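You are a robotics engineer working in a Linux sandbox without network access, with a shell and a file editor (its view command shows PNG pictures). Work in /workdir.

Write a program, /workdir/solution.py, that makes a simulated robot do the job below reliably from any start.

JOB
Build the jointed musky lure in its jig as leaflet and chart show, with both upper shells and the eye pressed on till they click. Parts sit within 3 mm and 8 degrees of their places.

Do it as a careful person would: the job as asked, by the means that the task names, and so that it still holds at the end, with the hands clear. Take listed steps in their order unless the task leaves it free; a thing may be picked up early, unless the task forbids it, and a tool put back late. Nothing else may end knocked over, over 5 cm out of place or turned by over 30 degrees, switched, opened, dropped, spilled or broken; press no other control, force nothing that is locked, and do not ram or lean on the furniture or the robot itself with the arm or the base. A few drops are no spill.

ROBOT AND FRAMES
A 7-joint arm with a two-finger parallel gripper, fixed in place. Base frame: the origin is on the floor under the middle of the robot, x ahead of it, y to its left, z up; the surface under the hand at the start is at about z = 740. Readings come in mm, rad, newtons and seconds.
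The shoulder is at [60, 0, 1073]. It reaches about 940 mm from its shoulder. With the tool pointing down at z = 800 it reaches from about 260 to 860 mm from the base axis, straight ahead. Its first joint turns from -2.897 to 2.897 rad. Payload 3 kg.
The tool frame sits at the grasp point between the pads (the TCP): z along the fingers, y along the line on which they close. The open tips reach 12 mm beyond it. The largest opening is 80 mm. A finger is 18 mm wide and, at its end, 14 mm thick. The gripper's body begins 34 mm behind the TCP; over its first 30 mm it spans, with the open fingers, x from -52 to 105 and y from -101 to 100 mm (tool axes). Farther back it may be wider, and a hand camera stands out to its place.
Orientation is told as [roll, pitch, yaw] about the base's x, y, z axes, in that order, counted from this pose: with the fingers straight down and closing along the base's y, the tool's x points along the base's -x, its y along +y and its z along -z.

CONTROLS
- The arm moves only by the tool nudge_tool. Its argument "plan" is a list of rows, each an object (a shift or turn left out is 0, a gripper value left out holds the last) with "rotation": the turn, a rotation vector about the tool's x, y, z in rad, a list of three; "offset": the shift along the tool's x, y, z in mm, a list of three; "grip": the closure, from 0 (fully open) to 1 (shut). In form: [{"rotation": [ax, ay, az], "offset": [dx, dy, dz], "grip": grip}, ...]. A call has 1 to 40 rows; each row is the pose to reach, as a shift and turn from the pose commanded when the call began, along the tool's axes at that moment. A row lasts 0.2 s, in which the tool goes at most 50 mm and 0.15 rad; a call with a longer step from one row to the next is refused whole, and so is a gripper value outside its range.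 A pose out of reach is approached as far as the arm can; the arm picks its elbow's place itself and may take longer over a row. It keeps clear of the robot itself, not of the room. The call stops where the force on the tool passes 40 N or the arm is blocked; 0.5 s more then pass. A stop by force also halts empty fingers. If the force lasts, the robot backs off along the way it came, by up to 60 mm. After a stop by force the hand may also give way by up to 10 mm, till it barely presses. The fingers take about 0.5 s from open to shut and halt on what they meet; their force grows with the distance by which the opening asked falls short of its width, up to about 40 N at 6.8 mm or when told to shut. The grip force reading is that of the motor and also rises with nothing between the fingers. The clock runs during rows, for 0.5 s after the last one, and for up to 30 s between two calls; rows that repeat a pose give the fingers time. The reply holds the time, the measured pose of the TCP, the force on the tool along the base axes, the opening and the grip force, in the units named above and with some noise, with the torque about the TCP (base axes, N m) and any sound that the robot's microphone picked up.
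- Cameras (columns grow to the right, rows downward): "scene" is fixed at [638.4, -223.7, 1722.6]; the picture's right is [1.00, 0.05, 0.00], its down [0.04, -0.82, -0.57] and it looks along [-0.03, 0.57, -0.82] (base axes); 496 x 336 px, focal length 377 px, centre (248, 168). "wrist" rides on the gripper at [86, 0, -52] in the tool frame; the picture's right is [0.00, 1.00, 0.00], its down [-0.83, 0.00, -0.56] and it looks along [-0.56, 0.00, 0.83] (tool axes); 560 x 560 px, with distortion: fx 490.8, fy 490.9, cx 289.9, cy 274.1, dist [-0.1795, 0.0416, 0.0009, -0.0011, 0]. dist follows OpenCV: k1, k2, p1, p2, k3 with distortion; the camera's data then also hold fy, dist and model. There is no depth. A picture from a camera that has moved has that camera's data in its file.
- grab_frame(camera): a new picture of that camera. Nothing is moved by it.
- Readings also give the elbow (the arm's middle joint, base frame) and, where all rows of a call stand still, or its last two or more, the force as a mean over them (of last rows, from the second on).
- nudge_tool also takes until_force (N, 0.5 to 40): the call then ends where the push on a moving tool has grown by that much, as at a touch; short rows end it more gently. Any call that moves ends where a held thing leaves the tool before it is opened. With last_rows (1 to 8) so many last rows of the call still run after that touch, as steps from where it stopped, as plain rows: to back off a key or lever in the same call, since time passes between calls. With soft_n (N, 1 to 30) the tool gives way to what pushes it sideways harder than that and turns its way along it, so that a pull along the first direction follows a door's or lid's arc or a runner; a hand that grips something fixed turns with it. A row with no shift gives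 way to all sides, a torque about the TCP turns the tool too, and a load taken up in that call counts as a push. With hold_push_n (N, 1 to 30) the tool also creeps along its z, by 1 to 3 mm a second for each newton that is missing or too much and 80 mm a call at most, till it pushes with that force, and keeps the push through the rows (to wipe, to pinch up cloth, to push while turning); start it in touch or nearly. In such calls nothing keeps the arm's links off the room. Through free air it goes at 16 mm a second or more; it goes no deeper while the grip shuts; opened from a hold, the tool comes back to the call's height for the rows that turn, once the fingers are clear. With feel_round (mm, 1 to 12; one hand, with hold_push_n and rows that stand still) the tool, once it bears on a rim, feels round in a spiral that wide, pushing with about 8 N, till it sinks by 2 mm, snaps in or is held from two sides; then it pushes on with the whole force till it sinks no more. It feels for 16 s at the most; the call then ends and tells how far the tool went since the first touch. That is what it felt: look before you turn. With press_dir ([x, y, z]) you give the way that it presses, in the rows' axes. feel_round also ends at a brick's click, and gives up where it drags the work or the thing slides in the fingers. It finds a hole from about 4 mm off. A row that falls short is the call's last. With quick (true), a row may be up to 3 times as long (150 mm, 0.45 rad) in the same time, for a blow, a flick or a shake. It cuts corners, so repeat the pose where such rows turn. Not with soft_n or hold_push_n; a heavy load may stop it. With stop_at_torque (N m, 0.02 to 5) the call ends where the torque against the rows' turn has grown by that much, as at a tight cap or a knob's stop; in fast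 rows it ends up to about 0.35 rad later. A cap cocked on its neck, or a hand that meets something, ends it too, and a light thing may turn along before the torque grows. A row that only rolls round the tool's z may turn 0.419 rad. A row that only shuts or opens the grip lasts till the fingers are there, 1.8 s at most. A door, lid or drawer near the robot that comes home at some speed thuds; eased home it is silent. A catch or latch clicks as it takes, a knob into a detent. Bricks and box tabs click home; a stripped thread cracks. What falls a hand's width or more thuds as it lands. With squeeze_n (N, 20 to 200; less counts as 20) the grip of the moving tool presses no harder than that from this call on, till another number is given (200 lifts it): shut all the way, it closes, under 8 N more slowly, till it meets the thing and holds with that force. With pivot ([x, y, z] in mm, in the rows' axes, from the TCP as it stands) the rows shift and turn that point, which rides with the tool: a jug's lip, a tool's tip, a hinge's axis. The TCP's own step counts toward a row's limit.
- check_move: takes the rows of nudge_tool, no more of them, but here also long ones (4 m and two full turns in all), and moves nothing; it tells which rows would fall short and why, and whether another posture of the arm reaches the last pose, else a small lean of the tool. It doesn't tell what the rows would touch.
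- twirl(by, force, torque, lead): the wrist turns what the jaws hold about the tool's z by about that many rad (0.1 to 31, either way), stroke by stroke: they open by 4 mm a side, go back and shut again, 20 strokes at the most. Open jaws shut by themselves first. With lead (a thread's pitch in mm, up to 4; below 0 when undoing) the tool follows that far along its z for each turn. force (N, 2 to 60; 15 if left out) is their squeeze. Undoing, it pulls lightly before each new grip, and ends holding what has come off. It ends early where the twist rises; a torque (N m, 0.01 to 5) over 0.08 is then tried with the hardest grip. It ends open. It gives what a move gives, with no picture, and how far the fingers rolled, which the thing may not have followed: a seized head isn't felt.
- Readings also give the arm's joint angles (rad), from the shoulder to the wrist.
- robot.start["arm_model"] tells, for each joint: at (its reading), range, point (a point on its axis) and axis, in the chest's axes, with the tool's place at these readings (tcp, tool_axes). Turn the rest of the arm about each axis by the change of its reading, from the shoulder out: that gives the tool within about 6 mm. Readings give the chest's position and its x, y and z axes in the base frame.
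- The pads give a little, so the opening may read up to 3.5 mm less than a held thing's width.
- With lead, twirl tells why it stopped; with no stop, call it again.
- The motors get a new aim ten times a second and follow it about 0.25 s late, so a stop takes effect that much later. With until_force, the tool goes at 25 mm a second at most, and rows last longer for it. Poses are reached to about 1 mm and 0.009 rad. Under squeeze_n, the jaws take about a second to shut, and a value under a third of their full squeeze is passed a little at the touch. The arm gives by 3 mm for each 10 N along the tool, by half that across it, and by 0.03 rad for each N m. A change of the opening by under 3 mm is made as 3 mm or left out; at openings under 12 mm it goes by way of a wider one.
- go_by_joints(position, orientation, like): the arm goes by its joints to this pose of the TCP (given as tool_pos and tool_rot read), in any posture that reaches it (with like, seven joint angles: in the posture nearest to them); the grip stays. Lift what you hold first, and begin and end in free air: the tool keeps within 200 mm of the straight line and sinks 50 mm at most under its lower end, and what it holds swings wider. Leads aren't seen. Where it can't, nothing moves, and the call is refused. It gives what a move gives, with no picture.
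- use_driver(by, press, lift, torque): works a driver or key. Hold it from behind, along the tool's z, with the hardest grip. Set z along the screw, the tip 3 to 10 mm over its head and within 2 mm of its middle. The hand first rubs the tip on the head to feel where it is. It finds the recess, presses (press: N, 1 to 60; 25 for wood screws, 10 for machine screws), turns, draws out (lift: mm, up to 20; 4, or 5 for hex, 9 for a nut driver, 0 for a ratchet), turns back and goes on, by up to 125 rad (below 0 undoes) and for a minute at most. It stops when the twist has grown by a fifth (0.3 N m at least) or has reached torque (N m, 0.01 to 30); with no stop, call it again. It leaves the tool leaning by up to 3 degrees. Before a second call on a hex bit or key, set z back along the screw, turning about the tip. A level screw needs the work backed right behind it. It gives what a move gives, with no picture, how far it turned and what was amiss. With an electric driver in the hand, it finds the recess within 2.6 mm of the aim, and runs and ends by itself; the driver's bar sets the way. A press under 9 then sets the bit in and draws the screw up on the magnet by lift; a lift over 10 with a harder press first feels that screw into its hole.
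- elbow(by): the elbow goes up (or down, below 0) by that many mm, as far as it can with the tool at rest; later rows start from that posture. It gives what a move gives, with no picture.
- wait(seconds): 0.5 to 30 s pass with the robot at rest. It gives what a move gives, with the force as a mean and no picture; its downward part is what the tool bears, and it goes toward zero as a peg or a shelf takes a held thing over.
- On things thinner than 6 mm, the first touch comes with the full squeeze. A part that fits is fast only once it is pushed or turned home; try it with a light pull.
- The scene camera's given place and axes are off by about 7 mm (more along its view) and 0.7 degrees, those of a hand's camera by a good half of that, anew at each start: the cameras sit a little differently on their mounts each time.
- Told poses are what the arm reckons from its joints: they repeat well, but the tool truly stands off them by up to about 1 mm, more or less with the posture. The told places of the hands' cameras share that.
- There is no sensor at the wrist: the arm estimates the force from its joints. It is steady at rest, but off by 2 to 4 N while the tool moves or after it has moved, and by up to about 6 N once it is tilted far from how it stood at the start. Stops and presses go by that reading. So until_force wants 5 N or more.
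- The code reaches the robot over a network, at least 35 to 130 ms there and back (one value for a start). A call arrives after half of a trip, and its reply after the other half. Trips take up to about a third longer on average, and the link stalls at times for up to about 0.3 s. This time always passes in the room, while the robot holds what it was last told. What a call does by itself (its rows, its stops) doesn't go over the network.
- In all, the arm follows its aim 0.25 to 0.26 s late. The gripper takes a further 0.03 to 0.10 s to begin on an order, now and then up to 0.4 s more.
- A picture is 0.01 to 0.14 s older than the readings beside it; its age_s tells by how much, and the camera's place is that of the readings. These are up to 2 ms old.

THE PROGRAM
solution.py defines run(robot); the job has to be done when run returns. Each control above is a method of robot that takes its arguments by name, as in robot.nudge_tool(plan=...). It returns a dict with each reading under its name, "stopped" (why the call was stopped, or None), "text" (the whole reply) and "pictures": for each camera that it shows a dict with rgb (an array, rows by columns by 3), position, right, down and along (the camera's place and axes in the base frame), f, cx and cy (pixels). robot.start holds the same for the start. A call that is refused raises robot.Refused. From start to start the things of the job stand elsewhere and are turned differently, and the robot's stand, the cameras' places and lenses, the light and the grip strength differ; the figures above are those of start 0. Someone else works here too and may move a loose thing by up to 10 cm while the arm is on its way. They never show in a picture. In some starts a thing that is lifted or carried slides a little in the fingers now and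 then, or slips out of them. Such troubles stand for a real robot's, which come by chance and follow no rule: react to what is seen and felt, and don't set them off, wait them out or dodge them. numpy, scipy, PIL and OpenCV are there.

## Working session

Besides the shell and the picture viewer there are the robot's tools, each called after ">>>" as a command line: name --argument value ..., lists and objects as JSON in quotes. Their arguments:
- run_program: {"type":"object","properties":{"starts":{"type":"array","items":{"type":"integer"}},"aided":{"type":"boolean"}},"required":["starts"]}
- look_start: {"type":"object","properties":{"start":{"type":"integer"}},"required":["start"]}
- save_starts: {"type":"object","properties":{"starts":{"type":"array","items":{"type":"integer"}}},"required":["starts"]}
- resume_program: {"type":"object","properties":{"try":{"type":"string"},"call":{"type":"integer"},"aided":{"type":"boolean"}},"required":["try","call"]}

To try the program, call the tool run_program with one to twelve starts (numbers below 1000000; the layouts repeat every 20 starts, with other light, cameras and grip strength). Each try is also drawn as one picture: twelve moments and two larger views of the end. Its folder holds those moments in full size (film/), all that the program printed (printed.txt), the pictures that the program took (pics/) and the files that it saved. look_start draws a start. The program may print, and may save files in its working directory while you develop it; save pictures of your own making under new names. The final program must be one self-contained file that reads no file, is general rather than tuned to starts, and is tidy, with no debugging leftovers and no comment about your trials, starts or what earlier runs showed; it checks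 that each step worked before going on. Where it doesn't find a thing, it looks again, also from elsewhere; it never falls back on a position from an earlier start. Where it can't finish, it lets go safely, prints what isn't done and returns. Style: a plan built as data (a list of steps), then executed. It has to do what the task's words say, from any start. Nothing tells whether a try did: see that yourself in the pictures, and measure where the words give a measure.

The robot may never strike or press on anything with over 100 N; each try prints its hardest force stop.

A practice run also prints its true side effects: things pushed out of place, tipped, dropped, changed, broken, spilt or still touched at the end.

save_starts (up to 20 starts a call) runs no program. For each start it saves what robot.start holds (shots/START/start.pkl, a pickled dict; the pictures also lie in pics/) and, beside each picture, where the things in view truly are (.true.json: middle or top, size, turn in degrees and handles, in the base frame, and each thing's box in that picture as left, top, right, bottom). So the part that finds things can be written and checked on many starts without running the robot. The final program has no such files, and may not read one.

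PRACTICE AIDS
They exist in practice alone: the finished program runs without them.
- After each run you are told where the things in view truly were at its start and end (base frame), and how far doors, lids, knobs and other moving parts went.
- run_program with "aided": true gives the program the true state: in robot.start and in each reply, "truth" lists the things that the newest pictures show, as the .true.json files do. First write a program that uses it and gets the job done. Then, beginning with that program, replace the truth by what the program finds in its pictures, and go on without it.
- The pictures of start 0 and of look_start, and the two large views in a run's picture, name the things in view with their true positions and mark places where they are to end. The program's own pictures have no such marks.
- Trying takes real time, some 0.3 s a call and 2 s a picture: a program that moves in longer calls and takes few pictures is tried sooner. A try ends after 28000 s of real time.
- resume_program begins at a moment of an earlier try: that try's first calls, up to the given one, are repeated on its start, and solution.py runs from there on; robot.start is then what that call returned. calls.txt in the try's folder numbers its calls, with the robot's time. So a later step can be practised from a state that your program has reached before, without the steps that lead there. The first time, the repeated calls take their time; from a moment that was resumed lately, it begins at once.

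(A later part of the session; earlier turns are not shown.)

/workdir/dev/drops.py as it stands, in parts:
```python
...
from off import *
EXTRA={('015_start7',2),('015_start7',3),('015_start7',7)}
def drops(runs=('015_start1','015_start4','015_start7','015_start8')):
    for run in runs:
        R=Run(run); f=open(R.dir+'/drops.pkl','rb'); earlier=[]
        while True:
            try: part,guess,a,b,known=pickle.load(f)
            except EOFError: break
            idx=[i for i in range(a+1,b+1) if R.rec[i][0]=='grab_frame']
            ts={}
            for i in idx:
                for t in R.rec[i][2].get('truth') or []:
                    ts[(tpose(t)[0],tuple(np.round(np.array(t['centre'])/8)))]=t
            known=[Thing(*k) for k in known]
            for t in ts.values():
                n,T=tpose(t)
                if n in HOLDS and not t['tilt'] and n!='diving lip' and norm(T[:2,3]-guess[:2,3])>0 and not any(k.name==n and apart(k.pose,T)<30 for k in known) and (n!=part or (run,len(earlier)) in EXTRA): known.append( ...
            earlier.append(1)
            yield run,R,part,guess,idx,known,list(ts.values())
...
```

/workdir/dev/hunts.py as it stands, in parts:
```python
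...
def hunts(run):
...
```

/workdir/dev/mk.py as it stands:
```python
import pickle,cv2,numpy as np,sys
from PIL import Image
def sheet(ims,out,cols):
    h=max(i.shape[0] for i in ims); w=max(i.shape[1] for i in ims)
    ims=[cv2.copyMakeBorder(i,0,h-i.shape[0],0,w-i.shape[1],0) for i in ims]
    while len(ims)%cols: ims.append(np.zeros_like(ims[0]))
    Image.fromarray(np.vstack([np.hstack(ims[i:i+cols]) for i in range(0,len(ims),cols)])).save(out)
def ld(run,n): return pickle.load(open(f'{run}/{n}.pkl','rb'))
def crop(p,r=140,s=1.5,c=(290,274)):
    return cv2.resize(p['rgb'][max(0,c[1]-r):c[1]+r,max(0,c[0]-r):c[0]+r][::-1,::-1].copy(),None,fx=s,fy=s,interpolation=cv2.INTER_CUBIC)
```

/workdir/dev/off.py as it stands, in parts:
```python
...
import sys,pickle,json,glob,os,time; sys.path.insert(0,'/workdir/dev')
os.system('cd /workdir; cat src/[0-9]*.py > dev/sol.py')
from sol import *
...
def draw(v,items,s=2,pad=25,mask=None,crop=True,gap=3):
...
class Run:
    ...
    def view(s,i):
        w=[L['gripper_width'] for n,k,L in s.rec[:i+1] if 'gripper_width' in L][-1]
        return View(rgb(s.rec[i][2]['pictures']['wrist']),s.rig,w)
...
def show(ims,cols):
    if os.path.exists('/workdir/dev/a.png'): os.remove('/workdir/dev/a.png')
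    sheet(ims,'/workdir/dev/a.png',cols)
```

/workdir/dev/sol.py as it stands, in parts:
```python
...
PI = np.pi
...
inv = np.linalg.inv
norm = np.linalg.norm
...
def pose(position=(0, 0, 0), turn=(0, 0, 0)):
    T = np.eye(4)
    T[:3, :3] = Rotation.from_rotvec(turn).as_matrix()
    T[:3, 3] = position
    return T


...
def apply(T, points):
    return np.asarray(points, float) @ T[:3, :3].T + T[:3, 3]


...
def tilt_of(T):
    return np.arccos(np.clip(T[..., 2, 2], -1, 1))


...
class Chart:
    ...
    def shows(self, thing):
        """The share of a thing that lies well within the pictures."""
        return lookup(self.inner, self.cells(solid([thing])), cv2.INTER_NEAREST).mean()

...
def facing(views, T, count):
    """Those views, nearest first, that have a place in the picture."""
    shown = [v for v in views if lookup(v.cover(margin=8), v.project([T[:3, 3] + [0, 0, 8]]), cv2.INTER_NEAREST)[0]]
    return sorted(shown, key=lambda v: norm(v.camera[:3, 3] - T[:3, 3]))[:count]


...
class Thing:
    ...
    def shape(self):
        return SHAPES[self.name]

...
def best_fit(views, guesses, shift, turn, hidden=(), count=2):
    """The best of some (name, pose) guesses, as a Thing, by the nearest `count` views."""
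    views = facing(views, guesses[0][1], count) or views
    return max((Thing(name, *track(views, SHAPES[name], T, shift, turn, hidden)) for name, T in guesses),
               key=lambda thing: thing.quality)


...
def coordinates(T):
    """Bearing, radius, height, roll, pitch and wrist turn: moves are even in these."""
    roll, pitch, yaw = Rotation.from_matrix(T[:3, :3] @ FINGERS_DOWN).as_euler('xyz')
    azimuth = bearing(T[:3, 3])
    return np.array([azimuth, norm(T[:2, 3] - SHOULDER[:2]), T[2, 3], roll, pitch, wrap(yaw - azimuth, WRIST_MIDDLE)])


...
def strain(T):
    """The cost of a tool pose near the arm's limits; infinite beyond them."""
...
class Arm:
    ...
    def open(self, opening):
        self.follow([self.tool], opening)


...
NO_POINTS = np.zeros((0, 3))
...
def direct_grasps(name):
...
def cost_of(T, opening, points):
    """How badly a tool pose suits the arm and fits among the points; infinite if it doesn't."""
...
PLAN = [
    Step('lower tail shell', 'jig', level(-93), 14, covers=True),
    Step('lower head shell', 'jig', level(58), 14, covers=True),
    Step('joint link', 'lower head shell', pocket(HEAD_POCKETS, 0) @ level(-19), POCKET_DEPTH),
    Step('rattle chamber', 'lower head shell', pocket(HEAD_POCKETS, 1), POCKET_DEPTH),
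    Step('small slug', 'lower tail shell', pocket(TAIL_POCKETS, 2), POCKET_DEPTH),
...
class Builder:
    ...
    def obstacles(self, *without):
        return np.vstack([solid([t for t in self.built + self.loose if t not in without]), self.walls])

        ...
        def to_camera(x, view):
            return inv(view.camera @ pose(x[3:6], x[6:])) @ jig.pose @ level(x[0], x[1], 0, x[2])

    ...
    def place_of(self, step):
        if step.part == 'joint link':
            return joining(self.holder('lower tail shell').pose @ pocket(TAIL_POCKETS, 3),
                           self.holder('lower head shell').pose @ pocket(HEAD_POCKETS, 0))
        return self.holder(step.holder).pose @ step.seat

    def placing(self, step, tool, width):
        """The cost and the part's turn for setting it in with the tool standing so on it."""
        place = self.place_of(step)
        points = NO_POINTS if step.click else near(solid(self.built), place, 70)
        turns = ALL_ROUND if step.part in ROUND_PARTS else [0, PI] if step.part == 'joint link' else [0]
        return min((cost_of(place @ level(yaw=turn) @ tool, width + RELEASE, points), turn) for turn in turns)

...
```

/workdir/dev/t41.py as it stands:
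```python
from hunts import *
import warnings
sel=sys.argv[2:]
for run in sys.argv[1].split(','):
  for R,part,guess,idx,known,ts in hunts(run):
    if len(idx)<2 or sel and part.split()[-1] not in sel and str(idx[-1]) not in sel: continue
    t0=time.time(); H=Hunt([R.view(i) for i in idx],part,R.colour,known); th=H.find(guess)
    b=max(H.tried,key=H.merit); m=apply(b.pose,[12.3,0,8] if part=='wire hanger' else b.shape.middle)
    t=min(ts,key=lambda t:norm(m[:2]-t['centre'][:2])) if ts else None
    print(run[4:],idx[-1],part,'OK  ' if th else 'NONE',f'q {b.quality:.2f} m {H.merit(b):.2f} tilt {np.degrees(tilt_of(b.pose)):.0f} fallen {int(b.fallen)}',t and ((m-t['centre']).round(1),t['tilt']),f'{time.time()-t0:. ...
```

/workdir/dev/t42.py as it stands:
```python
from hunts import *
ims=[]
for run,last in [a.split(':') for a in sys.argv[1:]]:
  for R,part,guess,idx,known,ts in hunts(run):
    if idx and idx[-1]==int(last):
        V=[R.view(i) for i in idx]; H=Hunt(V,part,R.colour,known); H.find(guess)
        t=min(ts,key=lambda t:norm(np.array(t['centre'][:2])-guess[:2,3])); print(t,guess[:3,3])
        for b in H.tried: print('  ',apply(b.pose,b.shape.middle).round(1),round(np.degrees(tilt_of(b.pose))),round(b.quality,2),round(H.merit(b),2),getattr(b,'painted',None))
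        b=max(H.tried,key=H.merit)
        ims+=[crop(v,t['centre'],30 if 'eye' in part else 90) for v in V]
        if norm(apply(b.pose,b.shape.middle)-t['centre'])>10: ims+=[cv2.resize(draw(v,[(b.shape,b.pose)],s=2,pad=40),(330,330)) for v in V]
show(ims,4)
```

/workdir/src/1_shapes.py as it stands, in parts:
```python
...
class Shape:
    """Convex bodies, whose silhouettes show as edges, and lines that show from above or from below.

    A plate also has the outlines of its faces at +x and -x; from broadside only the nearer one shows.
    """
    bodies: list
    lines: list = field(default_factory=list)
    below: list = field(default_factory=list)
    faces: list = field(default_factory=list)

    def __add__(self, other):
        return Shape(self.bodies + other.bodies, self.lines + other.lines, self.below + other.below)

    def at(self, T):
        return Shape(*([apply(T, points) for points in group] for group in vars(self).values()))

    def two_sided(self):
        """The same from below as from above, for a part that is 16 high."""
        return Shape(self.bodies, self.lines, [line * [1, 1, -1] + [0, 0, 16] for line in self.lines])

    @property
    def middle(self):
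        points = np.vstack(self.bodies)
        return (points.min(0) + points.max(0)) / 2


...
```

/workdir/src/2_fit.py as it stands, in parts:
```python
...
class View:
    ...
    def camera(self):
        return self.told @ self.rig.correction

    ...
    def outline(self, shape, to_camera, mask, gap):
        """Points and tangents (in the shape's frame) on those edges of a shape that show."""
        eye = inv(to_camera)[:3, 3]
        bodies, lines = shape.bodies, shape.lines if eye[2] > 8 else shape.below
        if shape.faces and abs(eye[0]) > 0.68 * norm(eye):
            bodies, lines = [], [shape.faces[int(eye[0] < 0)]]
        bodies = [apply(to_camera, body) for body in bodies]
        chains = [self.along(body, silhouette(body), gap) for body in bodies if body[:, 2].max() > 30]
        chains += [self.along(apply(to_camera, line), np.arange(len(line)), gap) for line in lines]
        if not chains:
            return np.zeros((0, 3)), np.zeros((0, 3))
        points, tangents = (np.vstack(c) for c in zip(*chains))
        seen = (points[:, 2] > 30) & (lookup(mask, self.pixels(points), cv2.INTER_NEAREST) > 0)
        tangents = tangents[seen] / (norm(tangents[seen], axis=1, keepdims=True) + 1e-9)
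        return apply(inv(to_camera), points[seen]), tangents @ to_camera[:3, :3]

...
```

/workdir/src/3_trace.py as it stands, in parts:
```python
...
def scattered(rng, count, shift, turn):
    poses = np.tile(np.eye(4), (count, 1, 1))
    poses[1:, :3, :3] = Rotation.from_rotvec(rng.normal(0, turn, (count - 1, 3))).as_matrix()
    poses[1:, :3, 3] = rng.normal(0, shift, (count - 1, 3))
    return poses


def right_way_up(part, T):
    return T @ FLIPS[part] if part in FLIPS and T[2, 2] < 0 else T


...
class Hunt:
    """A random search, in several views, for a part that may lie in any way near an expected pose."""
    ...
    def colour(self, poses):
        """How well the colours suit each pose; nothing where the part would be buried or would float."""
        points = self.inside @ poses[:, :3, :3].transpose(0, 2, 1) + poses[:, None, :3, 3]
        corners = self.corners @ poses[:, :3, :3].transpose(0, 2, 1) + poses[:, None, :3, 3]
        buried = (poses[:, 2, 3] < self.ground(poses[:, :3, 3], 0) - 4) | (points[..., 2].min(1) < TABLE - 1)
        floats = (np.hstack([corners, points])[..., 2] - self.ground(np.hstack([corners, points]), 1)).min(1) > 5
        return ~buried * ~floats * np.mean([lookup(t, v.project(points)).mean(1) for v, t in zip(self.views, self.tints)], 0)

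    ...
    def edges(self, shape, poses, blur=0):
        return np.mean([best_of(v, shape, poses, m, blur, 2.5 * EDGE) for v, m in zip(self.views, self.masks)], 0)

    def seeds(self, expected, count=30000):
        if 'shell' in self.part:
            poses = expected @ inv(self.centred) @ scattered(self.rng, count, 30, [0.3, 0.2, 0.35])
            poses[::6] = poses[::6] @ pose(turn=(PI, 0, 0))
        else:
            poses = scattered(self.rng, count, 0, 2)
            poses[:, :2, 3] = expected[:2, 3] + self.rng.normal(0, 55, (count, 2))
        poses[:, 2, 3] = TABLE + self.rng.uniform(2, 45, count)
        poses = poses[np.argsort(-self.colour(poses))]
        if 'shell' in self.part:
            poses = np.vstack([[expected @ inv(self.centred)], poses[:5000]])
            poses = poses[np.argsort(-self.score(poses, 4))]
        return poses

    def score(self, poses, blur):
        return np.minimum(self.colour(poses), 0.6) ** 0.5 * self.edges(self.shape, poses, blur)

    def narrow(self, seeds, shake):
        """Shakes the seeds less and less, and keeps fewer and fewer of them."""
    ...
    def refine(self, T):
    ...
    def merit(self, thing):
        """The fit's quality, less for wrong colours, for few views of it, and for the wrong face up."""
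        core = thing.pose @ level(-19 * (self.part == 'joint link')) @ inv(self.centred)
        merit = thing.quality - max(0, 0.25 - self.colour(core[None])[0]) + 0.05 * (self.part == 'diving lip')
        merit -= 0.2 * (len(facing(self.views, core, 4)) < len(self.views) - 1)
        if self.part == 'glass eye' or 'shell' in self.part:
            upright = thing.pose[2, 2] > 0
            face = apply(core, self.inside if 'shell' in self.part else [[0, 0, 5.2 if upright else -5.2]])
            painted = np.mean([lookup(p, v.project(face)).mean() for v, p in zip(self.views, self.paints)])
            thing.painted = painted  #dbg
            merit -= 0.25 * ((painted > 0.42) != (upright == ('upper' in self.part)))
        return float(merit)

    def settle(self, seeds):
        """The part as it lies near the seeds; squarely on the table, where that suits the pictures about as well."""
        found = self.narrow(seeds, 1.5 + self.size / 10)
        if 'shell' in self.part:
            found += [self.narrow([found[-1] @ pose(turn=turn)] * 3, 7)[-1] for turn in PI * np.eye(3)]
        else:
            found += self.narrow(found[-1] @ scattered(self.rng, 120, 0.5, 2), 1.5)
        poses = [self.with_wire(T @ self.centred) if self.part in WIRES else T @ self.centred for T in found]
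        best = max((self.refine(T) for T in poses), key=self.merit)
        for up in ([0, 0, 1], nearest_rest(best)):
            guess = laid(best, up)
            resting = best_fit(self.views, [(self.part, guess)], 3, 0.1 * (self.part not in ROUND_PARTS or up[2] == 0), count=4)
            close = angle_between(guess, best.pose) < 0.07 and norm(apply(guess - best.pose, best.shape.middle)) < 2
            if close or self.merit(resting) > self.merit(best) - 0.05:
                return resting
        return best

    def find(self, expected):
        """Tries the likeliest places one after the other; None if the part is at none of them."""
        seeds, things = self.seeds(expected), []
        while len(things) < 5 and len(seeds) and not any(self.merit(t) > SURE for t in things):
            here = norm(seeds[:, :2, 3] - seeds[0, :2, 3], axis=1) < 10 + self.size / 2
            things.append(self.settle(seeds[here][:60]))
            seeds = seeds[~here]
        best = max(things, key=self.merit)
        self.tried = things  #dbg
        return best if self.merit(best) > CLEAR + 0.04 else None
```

View /workdir/dev/a.png

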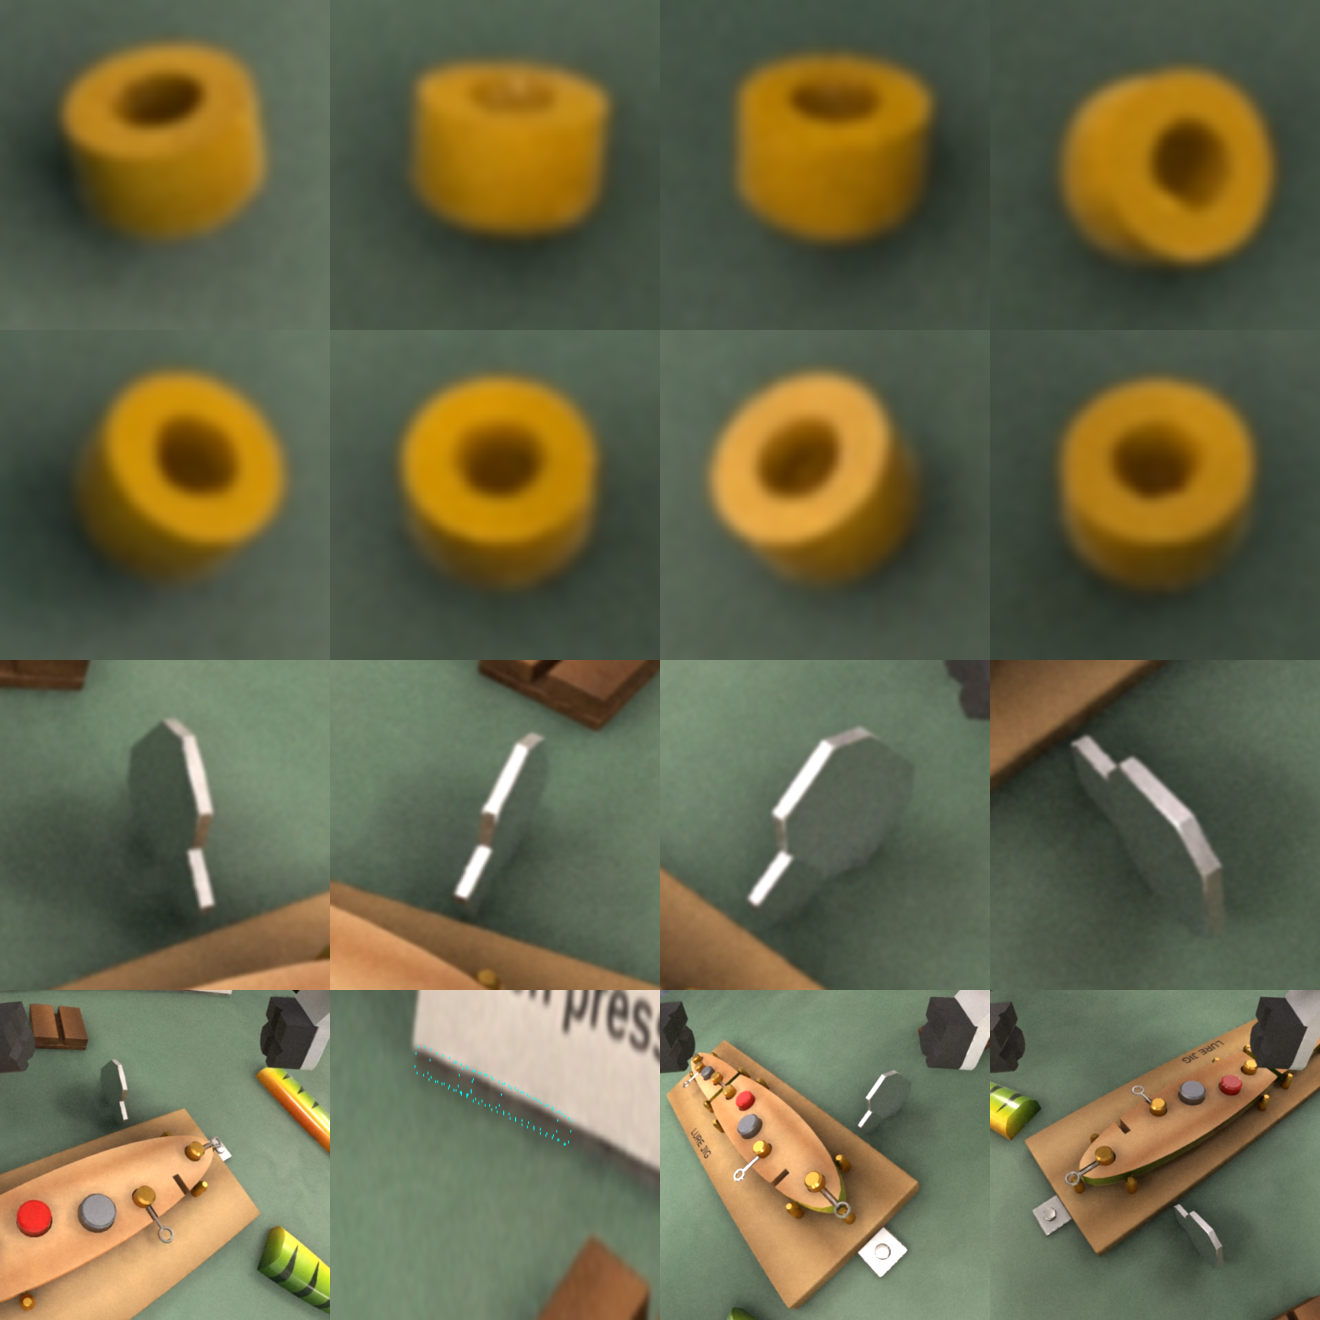

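```bash
cd /workdir; cat > dev/ed.py <<'E'
def sub(f,a,b,n=1):
    f='/workdir/src/'+f; s=open(f).read(); assert s.count(a)>=1,(f,a); open(f,'w').write(s.replace(a,b,n))
E
cd dev; python3 - <<'E'
from ed import sub
sub('2_fit.py','''abs(eye[0]) > 0.68 * norm(eye):''','''abs(self.camera[2] @ to_camera[:, 0]) > 0.6:''')
sub('1_shapes.py','''    A plate also has the outlines of its faces at +x and -x; from broadside only the nearer one shows.''','''    A polished plate also has the outlines of its faces at +x and -x; when it lies, only the upper one shows.''')
sub('3_trace.py','''        merit -= 0.2 * (len(facing(self.views, core, 4)) < len(self.views) - 1)''','''        merit -= 0.2 * max(0, len(self.views) - 1 - len(facing(self.views, core, 4)))''')
sub('3_trace.py','''            found += self.narrow(found[-1] @ scattered(self.rng, 120, 0.5, 2), 1.5)
''','''            found += self.narrow(found[-1] @ scattered(self.rng, 120, 0.5, 2), 1.5)
        if self.part == 'glass eye':
            found += [T @ pose((0, 0, -1), (PI, 0, 0)) for T in found]
''')
E
python3 t41.py 016_start1,016_start2,016_start5 eye lip | sed 's/array//'
```

```text
start1 415 diving lip OK   q 0.68 m 0.72 tilt 1 fallen 1 (([ 0.7, -0.4, -0.6]), 0) 9s
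start1 435 diving lip OK   q 0.64 m 0.69 tilt 0 fallen 0 (([ 0.4, -0.4,  0. ]), 0) 8s
start1 515 glass eye OK   q 0.93 m 0.93 tilt 0 fallen 1 (([ 1.1, -0.5,  0.3]), 0) 5s
start1 535 glass eye OK   q 0.93 m 0.93 tilt 0 fallen 0 (([ 1.2, -0.4,  0.3]), 0) 5s
start1 556 glass eye OK   q 0.72 m 0.72 tilt 175 fallen 1 (([ 0.5, -0.2,  1.2]), 180) 5s
start1 576 glass eye OK   q 0.69 m 0.69 tilt 173 fallen 1 (([0.4, 0.1, 1.3]), 180) 5s
start1 596 glass eye OK   q 0.74 m 0.74 tilt 173 fallen 1 (([ 0.5, -0.4,  0.9]), 180) 5s
start1 617 glass eye OK   q 0.74 m 0.74 tilt 174 fallen 1 (([ 1. , -0.1,  1.1]), 180) 5s
start1 638 glass eye OK   q 0.75 m 0.75 tilt 174 fallen 1 (([0.6, 0.2, 0.9]), 180) 6s
start1 659 glass eye OK   q 0.73 m 0.73 tilt 174 fallen 1 (([0.3, 0. , 1. ]), 180) 6s
start1 679 glass eye OK   q 0.71 m 0.71 tilt 137 fallen 1 (([1.1, 0.3, 1. ]), 141) 5s
start1 692 glass eye OK   q 0.71 m 0.71 tilt 138 fallen 1 (([1. , 0.3, 0.9]), 141) 5s
start1 705 glass eye OK   q 0.68 m 0.68 tilt 137 fallen 1 (([1. , 0.4, 0.9]), 141) 5s
start1 763 glass eye OK   q 0.69 m 0.69 tilt 137 fallen 1 (([1.4, 0.3, 1.4]), 141) 4s
start1 776 glass eye OK   q 0.68 m 0.68 tilt 137 fallen 1 (([1.4, 0.3, 1.2]), 141) 5s
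start2 520 diving lip OK   q 0.51 m 0.56 tilt 27 fallen 1 (([-0.3, -1.3, -0.3]), 154) 8s
start2 540 diving lip OK   q 0.83 m 0.68 tilt 57 fallen 1 (([132.6,  78.2,   3.6]), 180) 3s
start5 402 diving lip OK   q 0.92 m 0.97 tilt 65 fallen 1 (([-0.9,  0.4, -0.1]), 116) 6s
start5 416 diving lip OK   q 0.93 m 0.98 tilt 65 fallen 1 (([-0.9,  1.1,  0.7]), 115) 6s
start5 430 diving lip OK   q 0.93 m 0.98 tilt 66 fallen 1 (([-1.1,  1. ,  0.9]), 115) 6s
start5 444 diving lip OK   q 0.89 m 0.94 tilt 66 fallen 1 (([-1.1,  0.6,  0.6]), 114) 6s
start5 458 diving lip OK   q 0.93 m 0.98 tilt 66 fallen 1 (([-1.2,  0.9,  0.3]), 114) 6s
start5 472 diving lip OK   q 0.92 m 0.97 tilt 67 fallen 1 (([-0.4,  0.3,  0.3]), 114) 6s
start5 486 diving lip OK   q 0.82 m 0.87 tilt 90 fallen 1 (([-1.,  1.,  0.]), 90) 6s
start5 500 diving lip OK   q 0.82 m 0.87 tilt 90 fallen 1 (([-1.2,  0.5,  0. ]), 90) 6s
start5 517 diving lip OK   q 0.91 m 0.96 tilt 90 fallen 1 (([-0.8,  0.1,  0. ]), 90) 10s
start5 530 diving lip OK   q 0.86 m 0.91 tilt 90 fallen 1 (([-0.7,  0.2,  0. ]), 90) 6s
start5 543 diving lip OK   q 0.91 m 0.96 tilt 90 fallen 1 (([-0.7,  0.3,  0. ]), 90) 6s
start5 564 diving lip OK   q 0.85 m 0.90 tilt 90 fallen 1 (([-0.7,  0.5,  0. ]), 90) 6s
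start5 585 diving lip OK   q 0.85 m 0.90 tilt 90 fallen 1 (([-0.1,  0. ,  0. ]), 90) 6s
```

```bash
cd /workdir; cat dev/t30.py; cat dev/t28.py
```

```text
"""offline: rescue grasps on the deliberate drops (poses cached)"""
import sys; sys.path.insert(0,'/workdir/dev')
from drops import *
F='/workdir/dev/hunted.pkl'; C=pickle.load(open(F,'rb')) if os.path.exists(F) else {}
for n,(run,R,part,guess,idx,known,ts) in enumerate(drops()):
    if sys.argv[1:] and str(n) not in sys.argv[1:]: continue
    if n not in C:
        th=Hunt([R.view(i) for i in idx[1:]],part,R.colour,known).find(guess); C[n]=th and (th.pose,th.quality); pickle.dump(C,open(F,'wb'))
    if not C[n]: print(n,part,'none'); continue
    th=Thing(part,*C[n]); b=Builder.__new__(Builder); b.built=known; b.loose=[th]; b.walls=NO_POINTS
    t0=time.time(); G=indirect_grasps(th); O=b.options(th,G)
    if not O: print(n,part,'tilt %.0f z %.0f'%(np.degrees(tilt_of(th.pose)),th.pose[2,3]),len(G),'no option',best_drag(th,near(b.obstacles(th),th.pose,300)) and [x[:3,3]-th.pose[:3,3] if x.ndim>1 else x for x in best_drag(th,near(b.obstacles(th),th.pose,300))],time.time()-t0); continue
    c,_,g=min(O,key=cheapest); r,tool,P=standing(part,g.tool); T=th.pose@g.tool
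    print(n,part,'q %.2f tilt %.0f z %.0f'%(th.quality,np.degrees(tilt_of(th.pose)),th.pose[2,3]),th.fallen,len(G),len(O),'cost %.1f risk %.1f w %.0f'%(c,r,g.width),'pick',np.degrees(coordinates(T)[3:5]).round(),'tip %.1f'%(fingertip_height(T,g.opening)-TABLE),'place %.0f z %.0f'%(np.degrees(np.arcsin(tool[2,0])),tool[2,3]),'left %.0f'%np.degrees(min(tilt_of(tool@inv(g.tool)),PI-tilt_of(tool@inv(g.tool)) if part in FLIPS else 9)),'%.1fs'%(time.time()-t0),flush=True)
import sys; sys.path.insert(0,'/workdir/dev')
from drops import *
ims=[]; sel=sys.argv[1:] 
for n,(run,R,part,guess,idx,known,ts) in enumerate(drops()):
    if sel and str(n) not in sel and not any(a in part for a in sel if not a.isdigit()): continue
    views=[R.view(i) for i in idx]
    t0=time.time(); H=Hunt(views[1:],part,R.colour,known); th=H.find(guess) or max(H.tried,key=H.merit)
    c=apply(th.pose,[12.3,0,8] if part=='wire hanger' else th.shape.middle+[0,0,2*(part=='upper head shell')])
    cand=[t for t in ts if tpose(t)[0]==part]; t=min(cand,key=lambda t:norm(c-t['centre'])) if cand else {'centre':c*0,'tilt':0}
    print(n,run[9:],part,'q %.2f col %.2f'%(th.quality,H.colour((th.pose@pose(th.shape.middle if part!='joint link' else [19,0,8]))[None])[0]),'err',(c-t['centre']).round(1),'tilt %.0f'%np.degrees(tilt_of(th.pose)),t['tilt'],'off guess %.0f'%norm((c-guess[:3,3])[:2]),'%.0fs'%(time.time()-t0),[round(H.merit(t),2) for t in H.tried],getattr(th,'painted',''),flush=True)
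    if sel: ims+=[cv2.resize(draw(v,[(th.shape,th.pose)],s=3,pad=35),(330,330)) for v in views[1:5]]
if sel: show(ims,4)
```

```bash
cd /workdir/dev; python3 t42.py 016_start2:540
```

```text
{'name': 'diving lip', 'centre': [687.0, 354.0, 758.0], 'size': [4.0, 48.0, 36.0], 'yaw': -10.0, 'tilt': 180, 'foot_top_z': [740.0, 776.0]} [687.13 353.71 740.  ]
   [819.6 432.2 761.6] 57 0.83 0.68 None
```

View /workdir/dev/a.png

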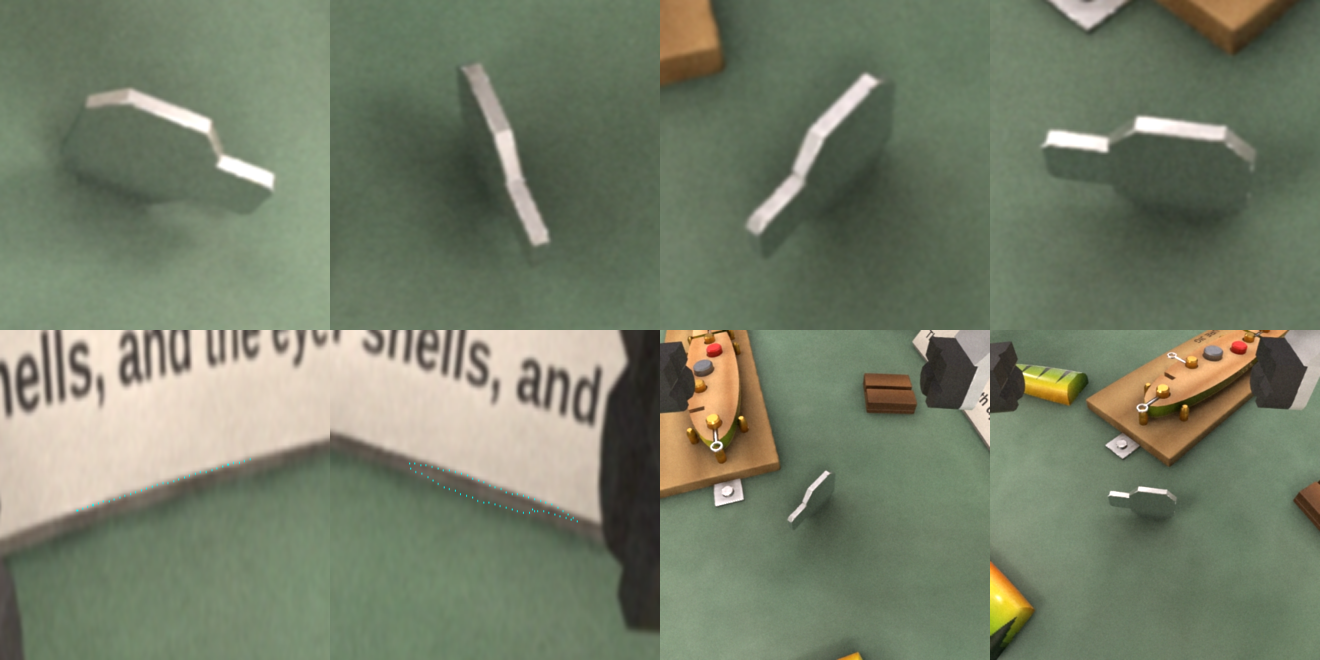

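```bash
cd /workdir/dev; python3 - <<'E'
from ed import sub
sub('2_fit.py','''abs(self.camera[2] @ to_camera[:, 0]) > 0.6:''','''abs(self.camera[2] @ to_camera[:, 0]) > 0.6 and abs(eye[0]) > 0.45 * norm(eye):''')
sub('3_trace.py','''        if 'shell' in self.part:
            poses = np.vstack([[expected @ inv(self.centred)], poses[:5000]])
            poses = poses[np.argsort(-self.score(poses, 4))]
        return poses
''','''        if 'shell' in self.part:
            poses = np.vstack([[expected @ inv(self.centred)], poses[:5000]])
            poses = poses[np.argsort(-self.score(poses, 4))]
        return poses
''')
sub('3_trace.py','''        seeds, things = self.seeds(expected), []
        while len(things) < 5 and''','''        seeds, things = self.seeds(expected), [best_fit(self.views, [(self.part, expected)], 3, 0.1, count=4)]
        while len(things) < 6 and''')
E
python3 t41.py 016_start2 | sed 's/array//' & python3 t28.py | cut -c1-150 > /tmp/b.txt; wait; cat /tmp/b.txt
```

```text
start2 41 lower tail shell OK   q 0.83 m 0.83 tilt 0 fallen 0 (([ 1.4, -1.4,  0. ]), 0) 1s
start2 78 lower head shell OK   q 0.81 m 0.81 tilt 0 fallen 0 (([-0.3, -1.2,  0. ]), 0) 1s
start2 91 lower head shell OK   q 0.83 m 0.83 tilt 0 fallen 0 (([-0.4, -1.6,  0. ]), 0) 1s
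start2 126 joint link OK   q 0.68 m 0.68 tilt 30 fallen 1 (([ 1.2, -1.8,  0.1]), 29) 6s
start2 146 joint link OK   q 0.69 m 0.69 tilt 0 fallen 0 (([ 0.2, -0.7,  0. ]), 0) 0s
start2 210 large slug OK   q 0.78 m 0.78 tilt 0 fallen 1 None 7s
start2 230 large slug OK   q 0.80 m 0.80 tilt 0 fallen 0 None 0s
start2 293 wire hanger OK   q 0.52 m 0.52 tilt 90 fallen 1 (([ 0.7, -0.4, -0.6]), 90) 24s
start2 313 wire hanger OK   q 0.56 m 0.56 tilt 90 fallen 1 (([ 1.1, -0.9, -0.6]), 90) 5s
start2 333 wire hanger OK   q 0.56 m 0.56 tilt 90 fallen 1 (([ 1.6, -1. , -0.5]), 90) 5s
start2 351 wire hanger OK   q 0.58 m 0.58 tilt 90 fallen 1 (([ 1.5, -0.7, -0.5]), 90) 5s
start2 369 wire hanger OK   q 0.56 m 0.56 tilt 90 fallen 1 (([ 0.7, -1.4, -0.5]), 90) 5s
start2 389 wire hanger OK   q 0.54 m 0.54 tilt 90 fallen 1 (([ 0.7, -0.8, -0.7]), 90) 18s
start2 409 wire hanger OK   q 0.53 m 0.53 tilt 90 fallen 1 (([ 0.8, -1. , -0.6]), 90) 18s
start2 429 wire hanger OK   q 0.56 m 0.56 tilt 90 fallen 1 (([ 1.4, -1.2, -0.5]), 90) 5s
start2 449 wire hanger OK   q 0.67 m 0.67 tilt 15 fallen 1 (([ 0.9, -0.9,  0.1]), 16) 5s
start2 469 wire hanger OK   q 0.62 m 0.62 tilt 0 fallen 0 (([ 1. , -0.9,  0. ]), 0) 0s
start2 520 diving lip NONE q 0.40 m 0.45 tilt 28 fallen 1 (([-1.2, -0.2,  0.1]), 154) 24s
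start2 540 diving lip OK   q 0.65 m 0.70 tilt 0 fallen 0 (([ 0.7, -1.5,  0. ]), 180) 1s
0 1 upper tail shell q 0.83 col 0.70 err [ 0.5 -0.4 -0.1] tilt 22 22 off guess 24 6s [-0.08, 0.83] 0.8214315
1 1 large slug q 0.76 col 0.77 err [0.6 0.  0. ] tilt 0 0 off guess 40 7s [-0.14, 0.76] 
2 1 upper head shell q 0.63 col 0.85 err [0.8 0.4 0.2] tilt 14 13 off guess 51 9s [-0.07, 0.63] 0.8167216
3 1 wire hanger q 0.63 col 0.94 err [ 0.7 -0.6 -0.1] tilt 16 16 off guess 42 5s [-0.1, 0.63] 
4 1 glass eye q 0.87 col 0.59 err [0.4 0.7 0.1] tilt 1 0 off guess 41 8s [-0.05, 0.38, 0.87] 0.0
5 1 diving lip q 0.90 col 0.87 err [ 0.3 -0.8 -0.2] tilt 77 104 off guess 65 5s [-0.05, 0.95] 
6 1 wire hanger q 0.30 col 0.76 err [-34.4 -17.6 -17.2] tilt 78 0 off guess 72 24s [-0.13, 0.24, 0.29, 0.3, 0.22, 0.25] 
7 4 large slug q 0.75 col 0.79 err [-0.4  1.   0. ] tilt 0 0 off guess 81 6s [-0.14, 0.75] 
8 4 upper tail shell q 0.84 col 0.90 err [-0.2  1.   0.4] tilt 15 15 off guess 45 6s [-0.07, 0.84] 0.8734436
9 4 rattle chamber q 0.79 col 0.98 err [519.1 387.3 760.3] tilt 0 0 off guess 61 6s [-0.05, 0.79] 
10 7 joint link q 0.72 col 0.88 err [-0.3 -0.3  0. ] tilt 0 0 off guess 43 6s [-0.14, 0.72] 
11 7 large slug q 0.84 col 0.83 err [-1.1 -0.8  0.1] tilt 0 0 off guess 36 7s [-0.21, 0.84] 
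12 7 wire hanger q 0.65 col 0.90 err [-0.5  0.2 -0.4] tilt 88 90 off guess 73 4s [-0.15, 0.65] 
13 7 wire hanger q 0.63 col 0.89 err [-0.4 -0.8  0.4] tilt 90 90 off guess 73 5s [-0.16, 0.63] 
14 7 wire hanger q 0.72 col 0.92 err [-0.7 -0.9  0. ] tilt 0 0 off guess 59 13s [-0.06, 0.54, 0.54, 0.72] 
15 7 rattle chamber q 0.74 col 0.82 err [-1.5 -0.3 -0.6] tilt 90 90 off guess 104 5s [-0.11, 0.74] 
16 7 small slug q 0.40 col 0.29 err [-130.9 -163.8   -1.8] tilt 76 90 off guess 9 17s [0.14, 0.36, 0.23, 0.4, 0.4, -0.18] 
17 7 wire hanger q 0.61 col 0.94 err [-0.4  0.   0.2] tilt 89 90 off guess 22 5s [-0.07, 0.61] 
18 7 upper head shell q 0.73 col 0.81 err [-0.8 -0.4  0.2] tilt 19 18 off guess 59 9s [-0.35, 0.73] 0.8032633
19 7 lower head shell q 0.77 col 0.84 err [-55.1 -92.4   7.7] tilt 159 5 off guess 52 13s [-0.35, 0.77] 0.8737997
20 7 glass eye q 0.49 col 0.96 err [-207.3  -43.5   14.9] tilt 90 0 off guess 105 19s [0.02, 0.4, 0.49, 0.43, 0.42, 0.31] 0.75
21 7 upper tail shell q 0.86 col 0.79 err [-0.3 -0.3  0.2] tilt 39 39 off guess 52 12s [0.17, 0.44, 0.86] 0.82545984
22 7 diving lip q 0.71 col 0.28 err [-0.8 -0.2 -0. ] tilt 19 19 off guess 41 12s [-0.03, 0.39, 0.37, 0.76] 
23 8 wire hanger q 0.66 col 0.71 err [0.3 1.2 0. ] tilt 0 0 off guess 40 5s [-0.09, 0.66] 
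24 8 diving lip q 0.78 col 0.71 err [ 0.5  0.7 -0.1] tilt 90 90 off guess 51 5s [-0.04, 0.83] 
25 8 upper head shell q 0.80 col 0.83 err [0.6 1.7 0.1] tilt 17 17 off guess 58 8s [-0.1, 0.8] 0.82091266
26 8 glass eye q 0.70 col 0.99 err [0.7 0.8 0.9] tilt 174 180 off guess 19 4s [0.1, 0.7] 1.0
27 8 large slug q 0.62 col 0.69 err [ 0.6  1.  -0. ] tilt 90 90 off guess 61 16s [-0.07, 0.32, 0.35, 0.62] 
28 8 upper tail shell q 0.81 col 1.00 err [1.2 1.5 0. ] tilt 180 180 off guess 38 6s [-0.09, 0.81] 0.07295736
29 8 wire hanger q 0.56 col 0.92 err [ 0.3  0.2 -0.4] tilt 90 90 off guess 32 5s [-0.16, 0.56] 
```

```bash
cd /workdir/dev; python3 - <<'E'
from ed import sub
sub('3_trace.py','''        best = max((self.refine(T) for T in poses), key=self.merit)
''','''        best = max((self.refine(T) for T in poses), key=self.merit)
        best = max(best, self.refine(best.pose), key=self.merit)
''')
E
python3 t41.py 016_start2 520 | sed 's/array//'; python3 - <<'E'
from hunts import *
for R,part,guess,idx,known,ts in hunts('016_start2'):
    if idx and idx[-1]==520:
        V=[R.view(i) for i in idx]; ims=[]
        for seed in range(4):
            H=Hunt(V,part,R.colour,known); H.rng=np.random.default_rng(seed); H.find(guess); b=max(H.tried,key=H.merit); print(b.quality,apply(b.pose,b.shape.middle),b.pose[2,:3])
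            if seed<2: ims+=[cv2.resize(draw(v,[(b.shape,b.pose)],s=3,pad=15),(330,330)) for v in V]
        show(ims,4)
E
```

```text
start2 520 diving lip OK   q 0.42 m 0.47 tilt 28 fallen 1 (([-1. , -0.5, -0. ]), 154) 23s
0.664615872611814 [622.54 436.81 756.73] [ 0.01 -0.45  0.89]
0.6640425280989208 [622.53 436.81 756.72] [ 0.01 -0.45  0.89]
0.6635463525487002 [622.53 436.81 756.72] [ 0.01 -0.45  0.89]
0.6641285260031753 [622.54 436.81 756.73] [ 0.01 -0.45  0.89]
```

View /workdir/dev/a.png

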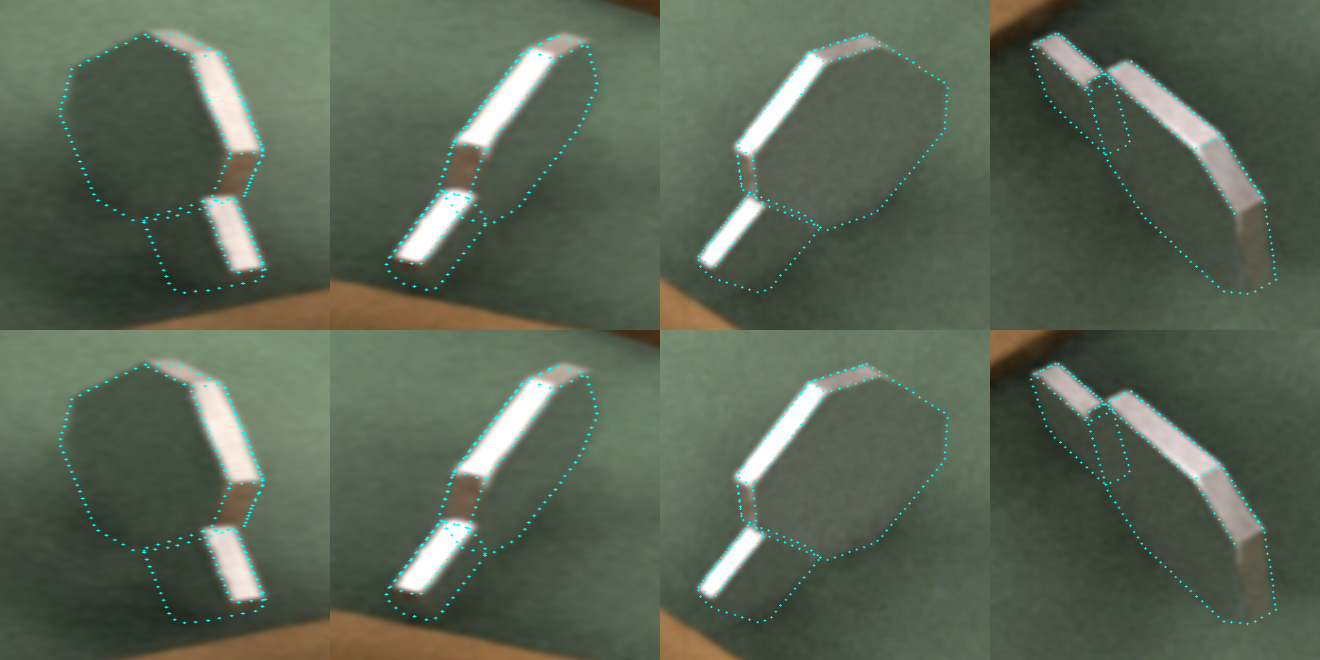

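```bash
cd /workdir/dev; python3 - <<'E'
from ed import sub
sub('3_trace.py','''        best = max((self.refine(T) for T in poses), key=self.merit)
        best = max(best, self.refine(best.pose), key=self.merit)
''','''        best = max((self.refine(right_way_up(self.part, T)) for T in poses), key=self.merit)
        best = max([best] + [self.refine(T) for T in best.pose @ scattered(self.rng, 6, 1, 0.04)], key=self.merit)
''')
E
python3 t41.py 016_start2 520 lip hanger| sed 's/array//'
```

```text
start2 293 wire hanger OK   q 0.52 m 0.52 tilt 90 fallen 1 (([ 0.7, -0.5, -1.1]), 90) 23s
start2 313 wire hanger OK   q 0.56 m 0.56 tilt 90 fallen 1 (([ 1.1, -0.9, -0.7]), 90) 5s
start2 333 wire hanger OK   q 0.55 m 0.55 tilt 90 fallen 1 (([ 0.9, -1. , -0.2]), 90) 19s
start2 351 wire hanger OK   q 0.58 m 0.58 tilt 90 fallen 1 (([ 1.5, -0.7, -0.5]), 90) 5s
start2 369 wire hanger OK   q 0.56 m 0.56 tilt 90 fallen 1 (([ 0.6, -1.4, -0.3]), 90) 5s
start2 389 wire hanger OK   q 0.54 m 0.54 tilt 90 fallen 1 (([ 0.7, -0.8, -0.7]), 90) 19s
start2 409 wire hanger OK   q 0.53 m 0.53 tilt 90 fallen 1 (([ 0.6, -1. , -0.5]), 90) 19s
start2 429 wire hanger OK   q 0.56 m 0.56 tilt 90 fallen 1 (([ 1.4, -1.2, -0.7]), 90) 5s
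start2 449 wire hanger OK   q 0.67 m 0.67 tilt 15 fallen 1 (([ 0.8, -0.9,  0.1]), 16) 5s
start2 469 wire hanger OK   q 0.62 m 0.62 tilt 0 fallen 0 (([ 1. , -0.9,  0. ]), 0) 0s
start2 520 diving lip OK   q 0.46 m 0.51 tilt 28 fallen 1 (([-0.3, -0.7,  0. ]), 154) 23s
start2 540 diving lip OK   q 0.65 m 0.70 tilt 0 fallen 0 (([ 0.7, -1.5,  0. ]), 180) 0s
```

```bash
cd /workdir/dev; python3 - <<'E'
from ed import sub
sub('3_trace.py','''        best = max((self.refine(right_way_up(self.part, T)) for T in poses), key=self.merit)
        best = max([best] + [self.refine(T) for T in best.pose @ scattered(self.rng, 6, 1, 0.04)], key=self.merit)
''','''        best = max((self.refine(T) for T in poses), key=self.merit)
''')
sub('3_trace.py','''        found = self.narrow(seeds, 1.5 + self.size / 10)
''','''        found = self.narrow(seeds, 1.5 + self.size / 10)
        if self.part == 'diving lip':
            found += self.narrow([right_way_up(self.part, found[-1] @ self.centred) @ inv(self.centred)] * 12, 3)
''')
E
python3 t41.py 016_start2,016_start1 lip | sed 's/array//'; python3 t28.py lip | cut -c1-150
```

```text
start2 520 diving lip OK   q 0.66 m 0.71 tilt 27 fallen 1 (([ 0.5, -2.2, -0.3]), 154) 9s
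start2 540 diving lip OK   q 0.65 m 0.70 tilt 0 fallen 0 (([ 0.7, -1.5,  0. ]), 180) 1s
start1 415 diving lip OK   q 0.68 m 0.72 tilt 1 fallen 1 (([ 0.7, -0.4, -0.6]), 0) 9s
start1 435 diving lip OK   q 0.63 m 0.68 tilt 0 fallen 0 (([ 0.4, -0.4,  0. ]), 0) 1s
5 1 diving lip q 0.90 col 0.87 err [ 0.3 -0.8 -0.2] tilt 77 104 off guess 65 6s [-0.05, 0.95] 
22 7 diving lip q 0.40 col 0.41 err [0.8 1.1 4. ] tilt 7 19 off guess 43 30s [-0.03, 0.39, 0.36, 0.45, 0.34, 0.26] 
24 8 diving lip q 0.78 col 0.71 err [ 0.5  0.7 -0.1] tilt 90 90 off guess 51 6s [-0.04, 0.83] 
```

```bash
cd /workdir/dev; python3 - <<'E'
from ed import sub
sub('3_trace.py','''        return np.minimum(self.colour(poses), 0.6) ** 0.5 * self.edges(self.shape, poses, blur)''','''        enough = 0.2 if self.part == 'diving lip' else 0.6
        return np.minimum(self.colour(poses), enough) ** 0.5 * self.edges(self.shape, poses, blur)''')
E
cat > t43.py <<'E'
from hunts import *
from drops import drops
cases=[(R,part,guess,idx,known) for r in ('016_start2','016_start1') for R,part,guess,idx,known,ts in hunts(r) if idx and idx[-1] in (520,415) and part=='diving lip']
cases+=[(R,part,guess,idx[1:],known) for run,R,part,guess,idx,known,ts in drops(('015_start7','015_start8')) if part=='diving lip']
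for R,part,guess,idx,known in cases[int(sys.argv[1])::2]:
    V=[R.view(i) for i in idx]; out=[]
    for seed in range(5):
        H=Hunt(V,part,R.colour,known); H.rng=np.random.default_rng(seed); H.find(guess); b=max(H.tried,key=H.merit); out.append((round(H.merit(b),2),len(H.tried),round(np.degrees(tilt_of(b.pose)))))
    print(idx[-1],out,flush=True)
E
python3 t43.py 0 & python3 t43.py 1; wait
```

```text
520 [(0.71, 2, 27), (0.71, 2, 27), (0.71, 2, 27), (0.71, 2, 27), (0.71, 2, 27)]
299 [(0.76, 3, 19), (0.76, 5, 19), (0.76, 6, 19), (0.76, 2, 19), (0.76, 3, 19)]Traceback (most recent call last):
  File "/workdir/dev/t43.py", line 1, in <module>
    from hunts import *
  File "/workdir/dev/hunts.py", line 2, in <module>
    from off import *
  File "/workdir/dev/off.py", line 6, in <module>
    np.set_printoptions(suppress=True,precision=2,linewidth=200)
    ^^
NameError: name 'np' is not defined
```

```bash
cd /workdir/dev; python3 - <<'E'
s=open('off.py').read()
s=s.replace("os.system('cd /workdir; cat src/[0-9]*.py > dev/sol.py')","os.system(f'cd /workdir; cat src/[0-9]*.py > /tmp/sol{os.getpid()}.py; mv /tmp/sol{os.getpid()}.py dev/sol.py')")
open('off.py','w').write(s)
E
python3 - <<'E'
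from hunts import *
for R,part,guess,idx,known,ts in hunts('016_start2'):
    if idx and idx[-1]==540:
        th=Hunt([R.view(i) for i in idx],part,R.colour,known).find(guess)
        b=Builder.__new__(Builder); b.built=[k for k in known if k.pose[2,3]>745]; b.loose=[k for k in known if k.pose[2,3]<=745]+[th]; b.walls=NO_POINTS
        step=PLAN[10]
        for g in direct_grasps(part)[::2]:
            P=b.place_of(step)@g.tool
            print(np.degrees(coordinates(th.pose@g.tool)[3:]).round(),round(cost_of(th.pose@g.tool,g.opening,b.obstacles(th)),1),np.degrees(coordinates(P)[3:]).round(),round(strain(P),1),b.placing(step,g.tool,g.width))
E
```

```text
[   0.    0. -130.] inf [0. 0. 8.] 0.1 (np.float64(0.11670347706616445), 0)
[   0.    5. -130.] inf [0. 5. 8.] 0.1 (np.float64(0.11675096447183955), 0)
[   0.   -5. -130.] inf [ 0. -5.  8.] 0.1 (np.float64(0.11665582489151559), 0)
[   0.   10. -129.] inf [-0. 10.  8.] 0.1 (np.float64(0.11679792841294767), 0)
[   0.  -10. -130.] inf [  0. -10.   8.] 0.1 (np.float64(0.11660837164419201), 0)
[   0.   15. -129.] inf [-0. 15.  8.] 0.1 (np.float64(0.11684401781077108), 0)
[   0.  -15. -130.] inf [  0. -15.   8.] 0.1 (np.float64(0.1165614832537742), 0)
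[   0.   22. -129.] inf [ 0. 22.  8.] 0.1 (np.float64(0.11690642675058514), 0)
[   0.  -22. -130.] inf [ -0. -22.   8.] 0.1 (np.float64(0.11649748329805978), 0)
[   0.   30. -129.] inf [ 0. 30.  8.] 0.1 (np.float64(0.11697369243698473), 0)
[ 0.  0. 50.] 0.0 [  0.   0. 188.] inf (inf, 0)
[ 0.  5. 50.] 0.0 [  0.   5. 188.] inf (inf, 0)
[ 0. -5. 50.] 0.0 [  0.  -5. 188.] inf (inf, 0)
[ 0. 10. 50.] 0.0 [  0.  10. 188.] inf (inf, 0)
[ -0. -10.  51.] 0.0 [  0. -10. 188.] inf (inf, 0)
[ 0. 15. 50.] 0.0 [  0.  15. 188.] inf (inf, 0)
[  0. -15.  51.] 0.0 [  0. -15. 188.] inf (inf, 0)
[ 0. 22. 50.] 0.0 [  0.  22. 188.] inf (inf, 0)
[  0. -22.  51.] 0.0 [  0. -22. 188.] inf (inf, 0)
[-0. 30. 50.] inf [ -0.  30. 188.] inf (inf, 0)
```

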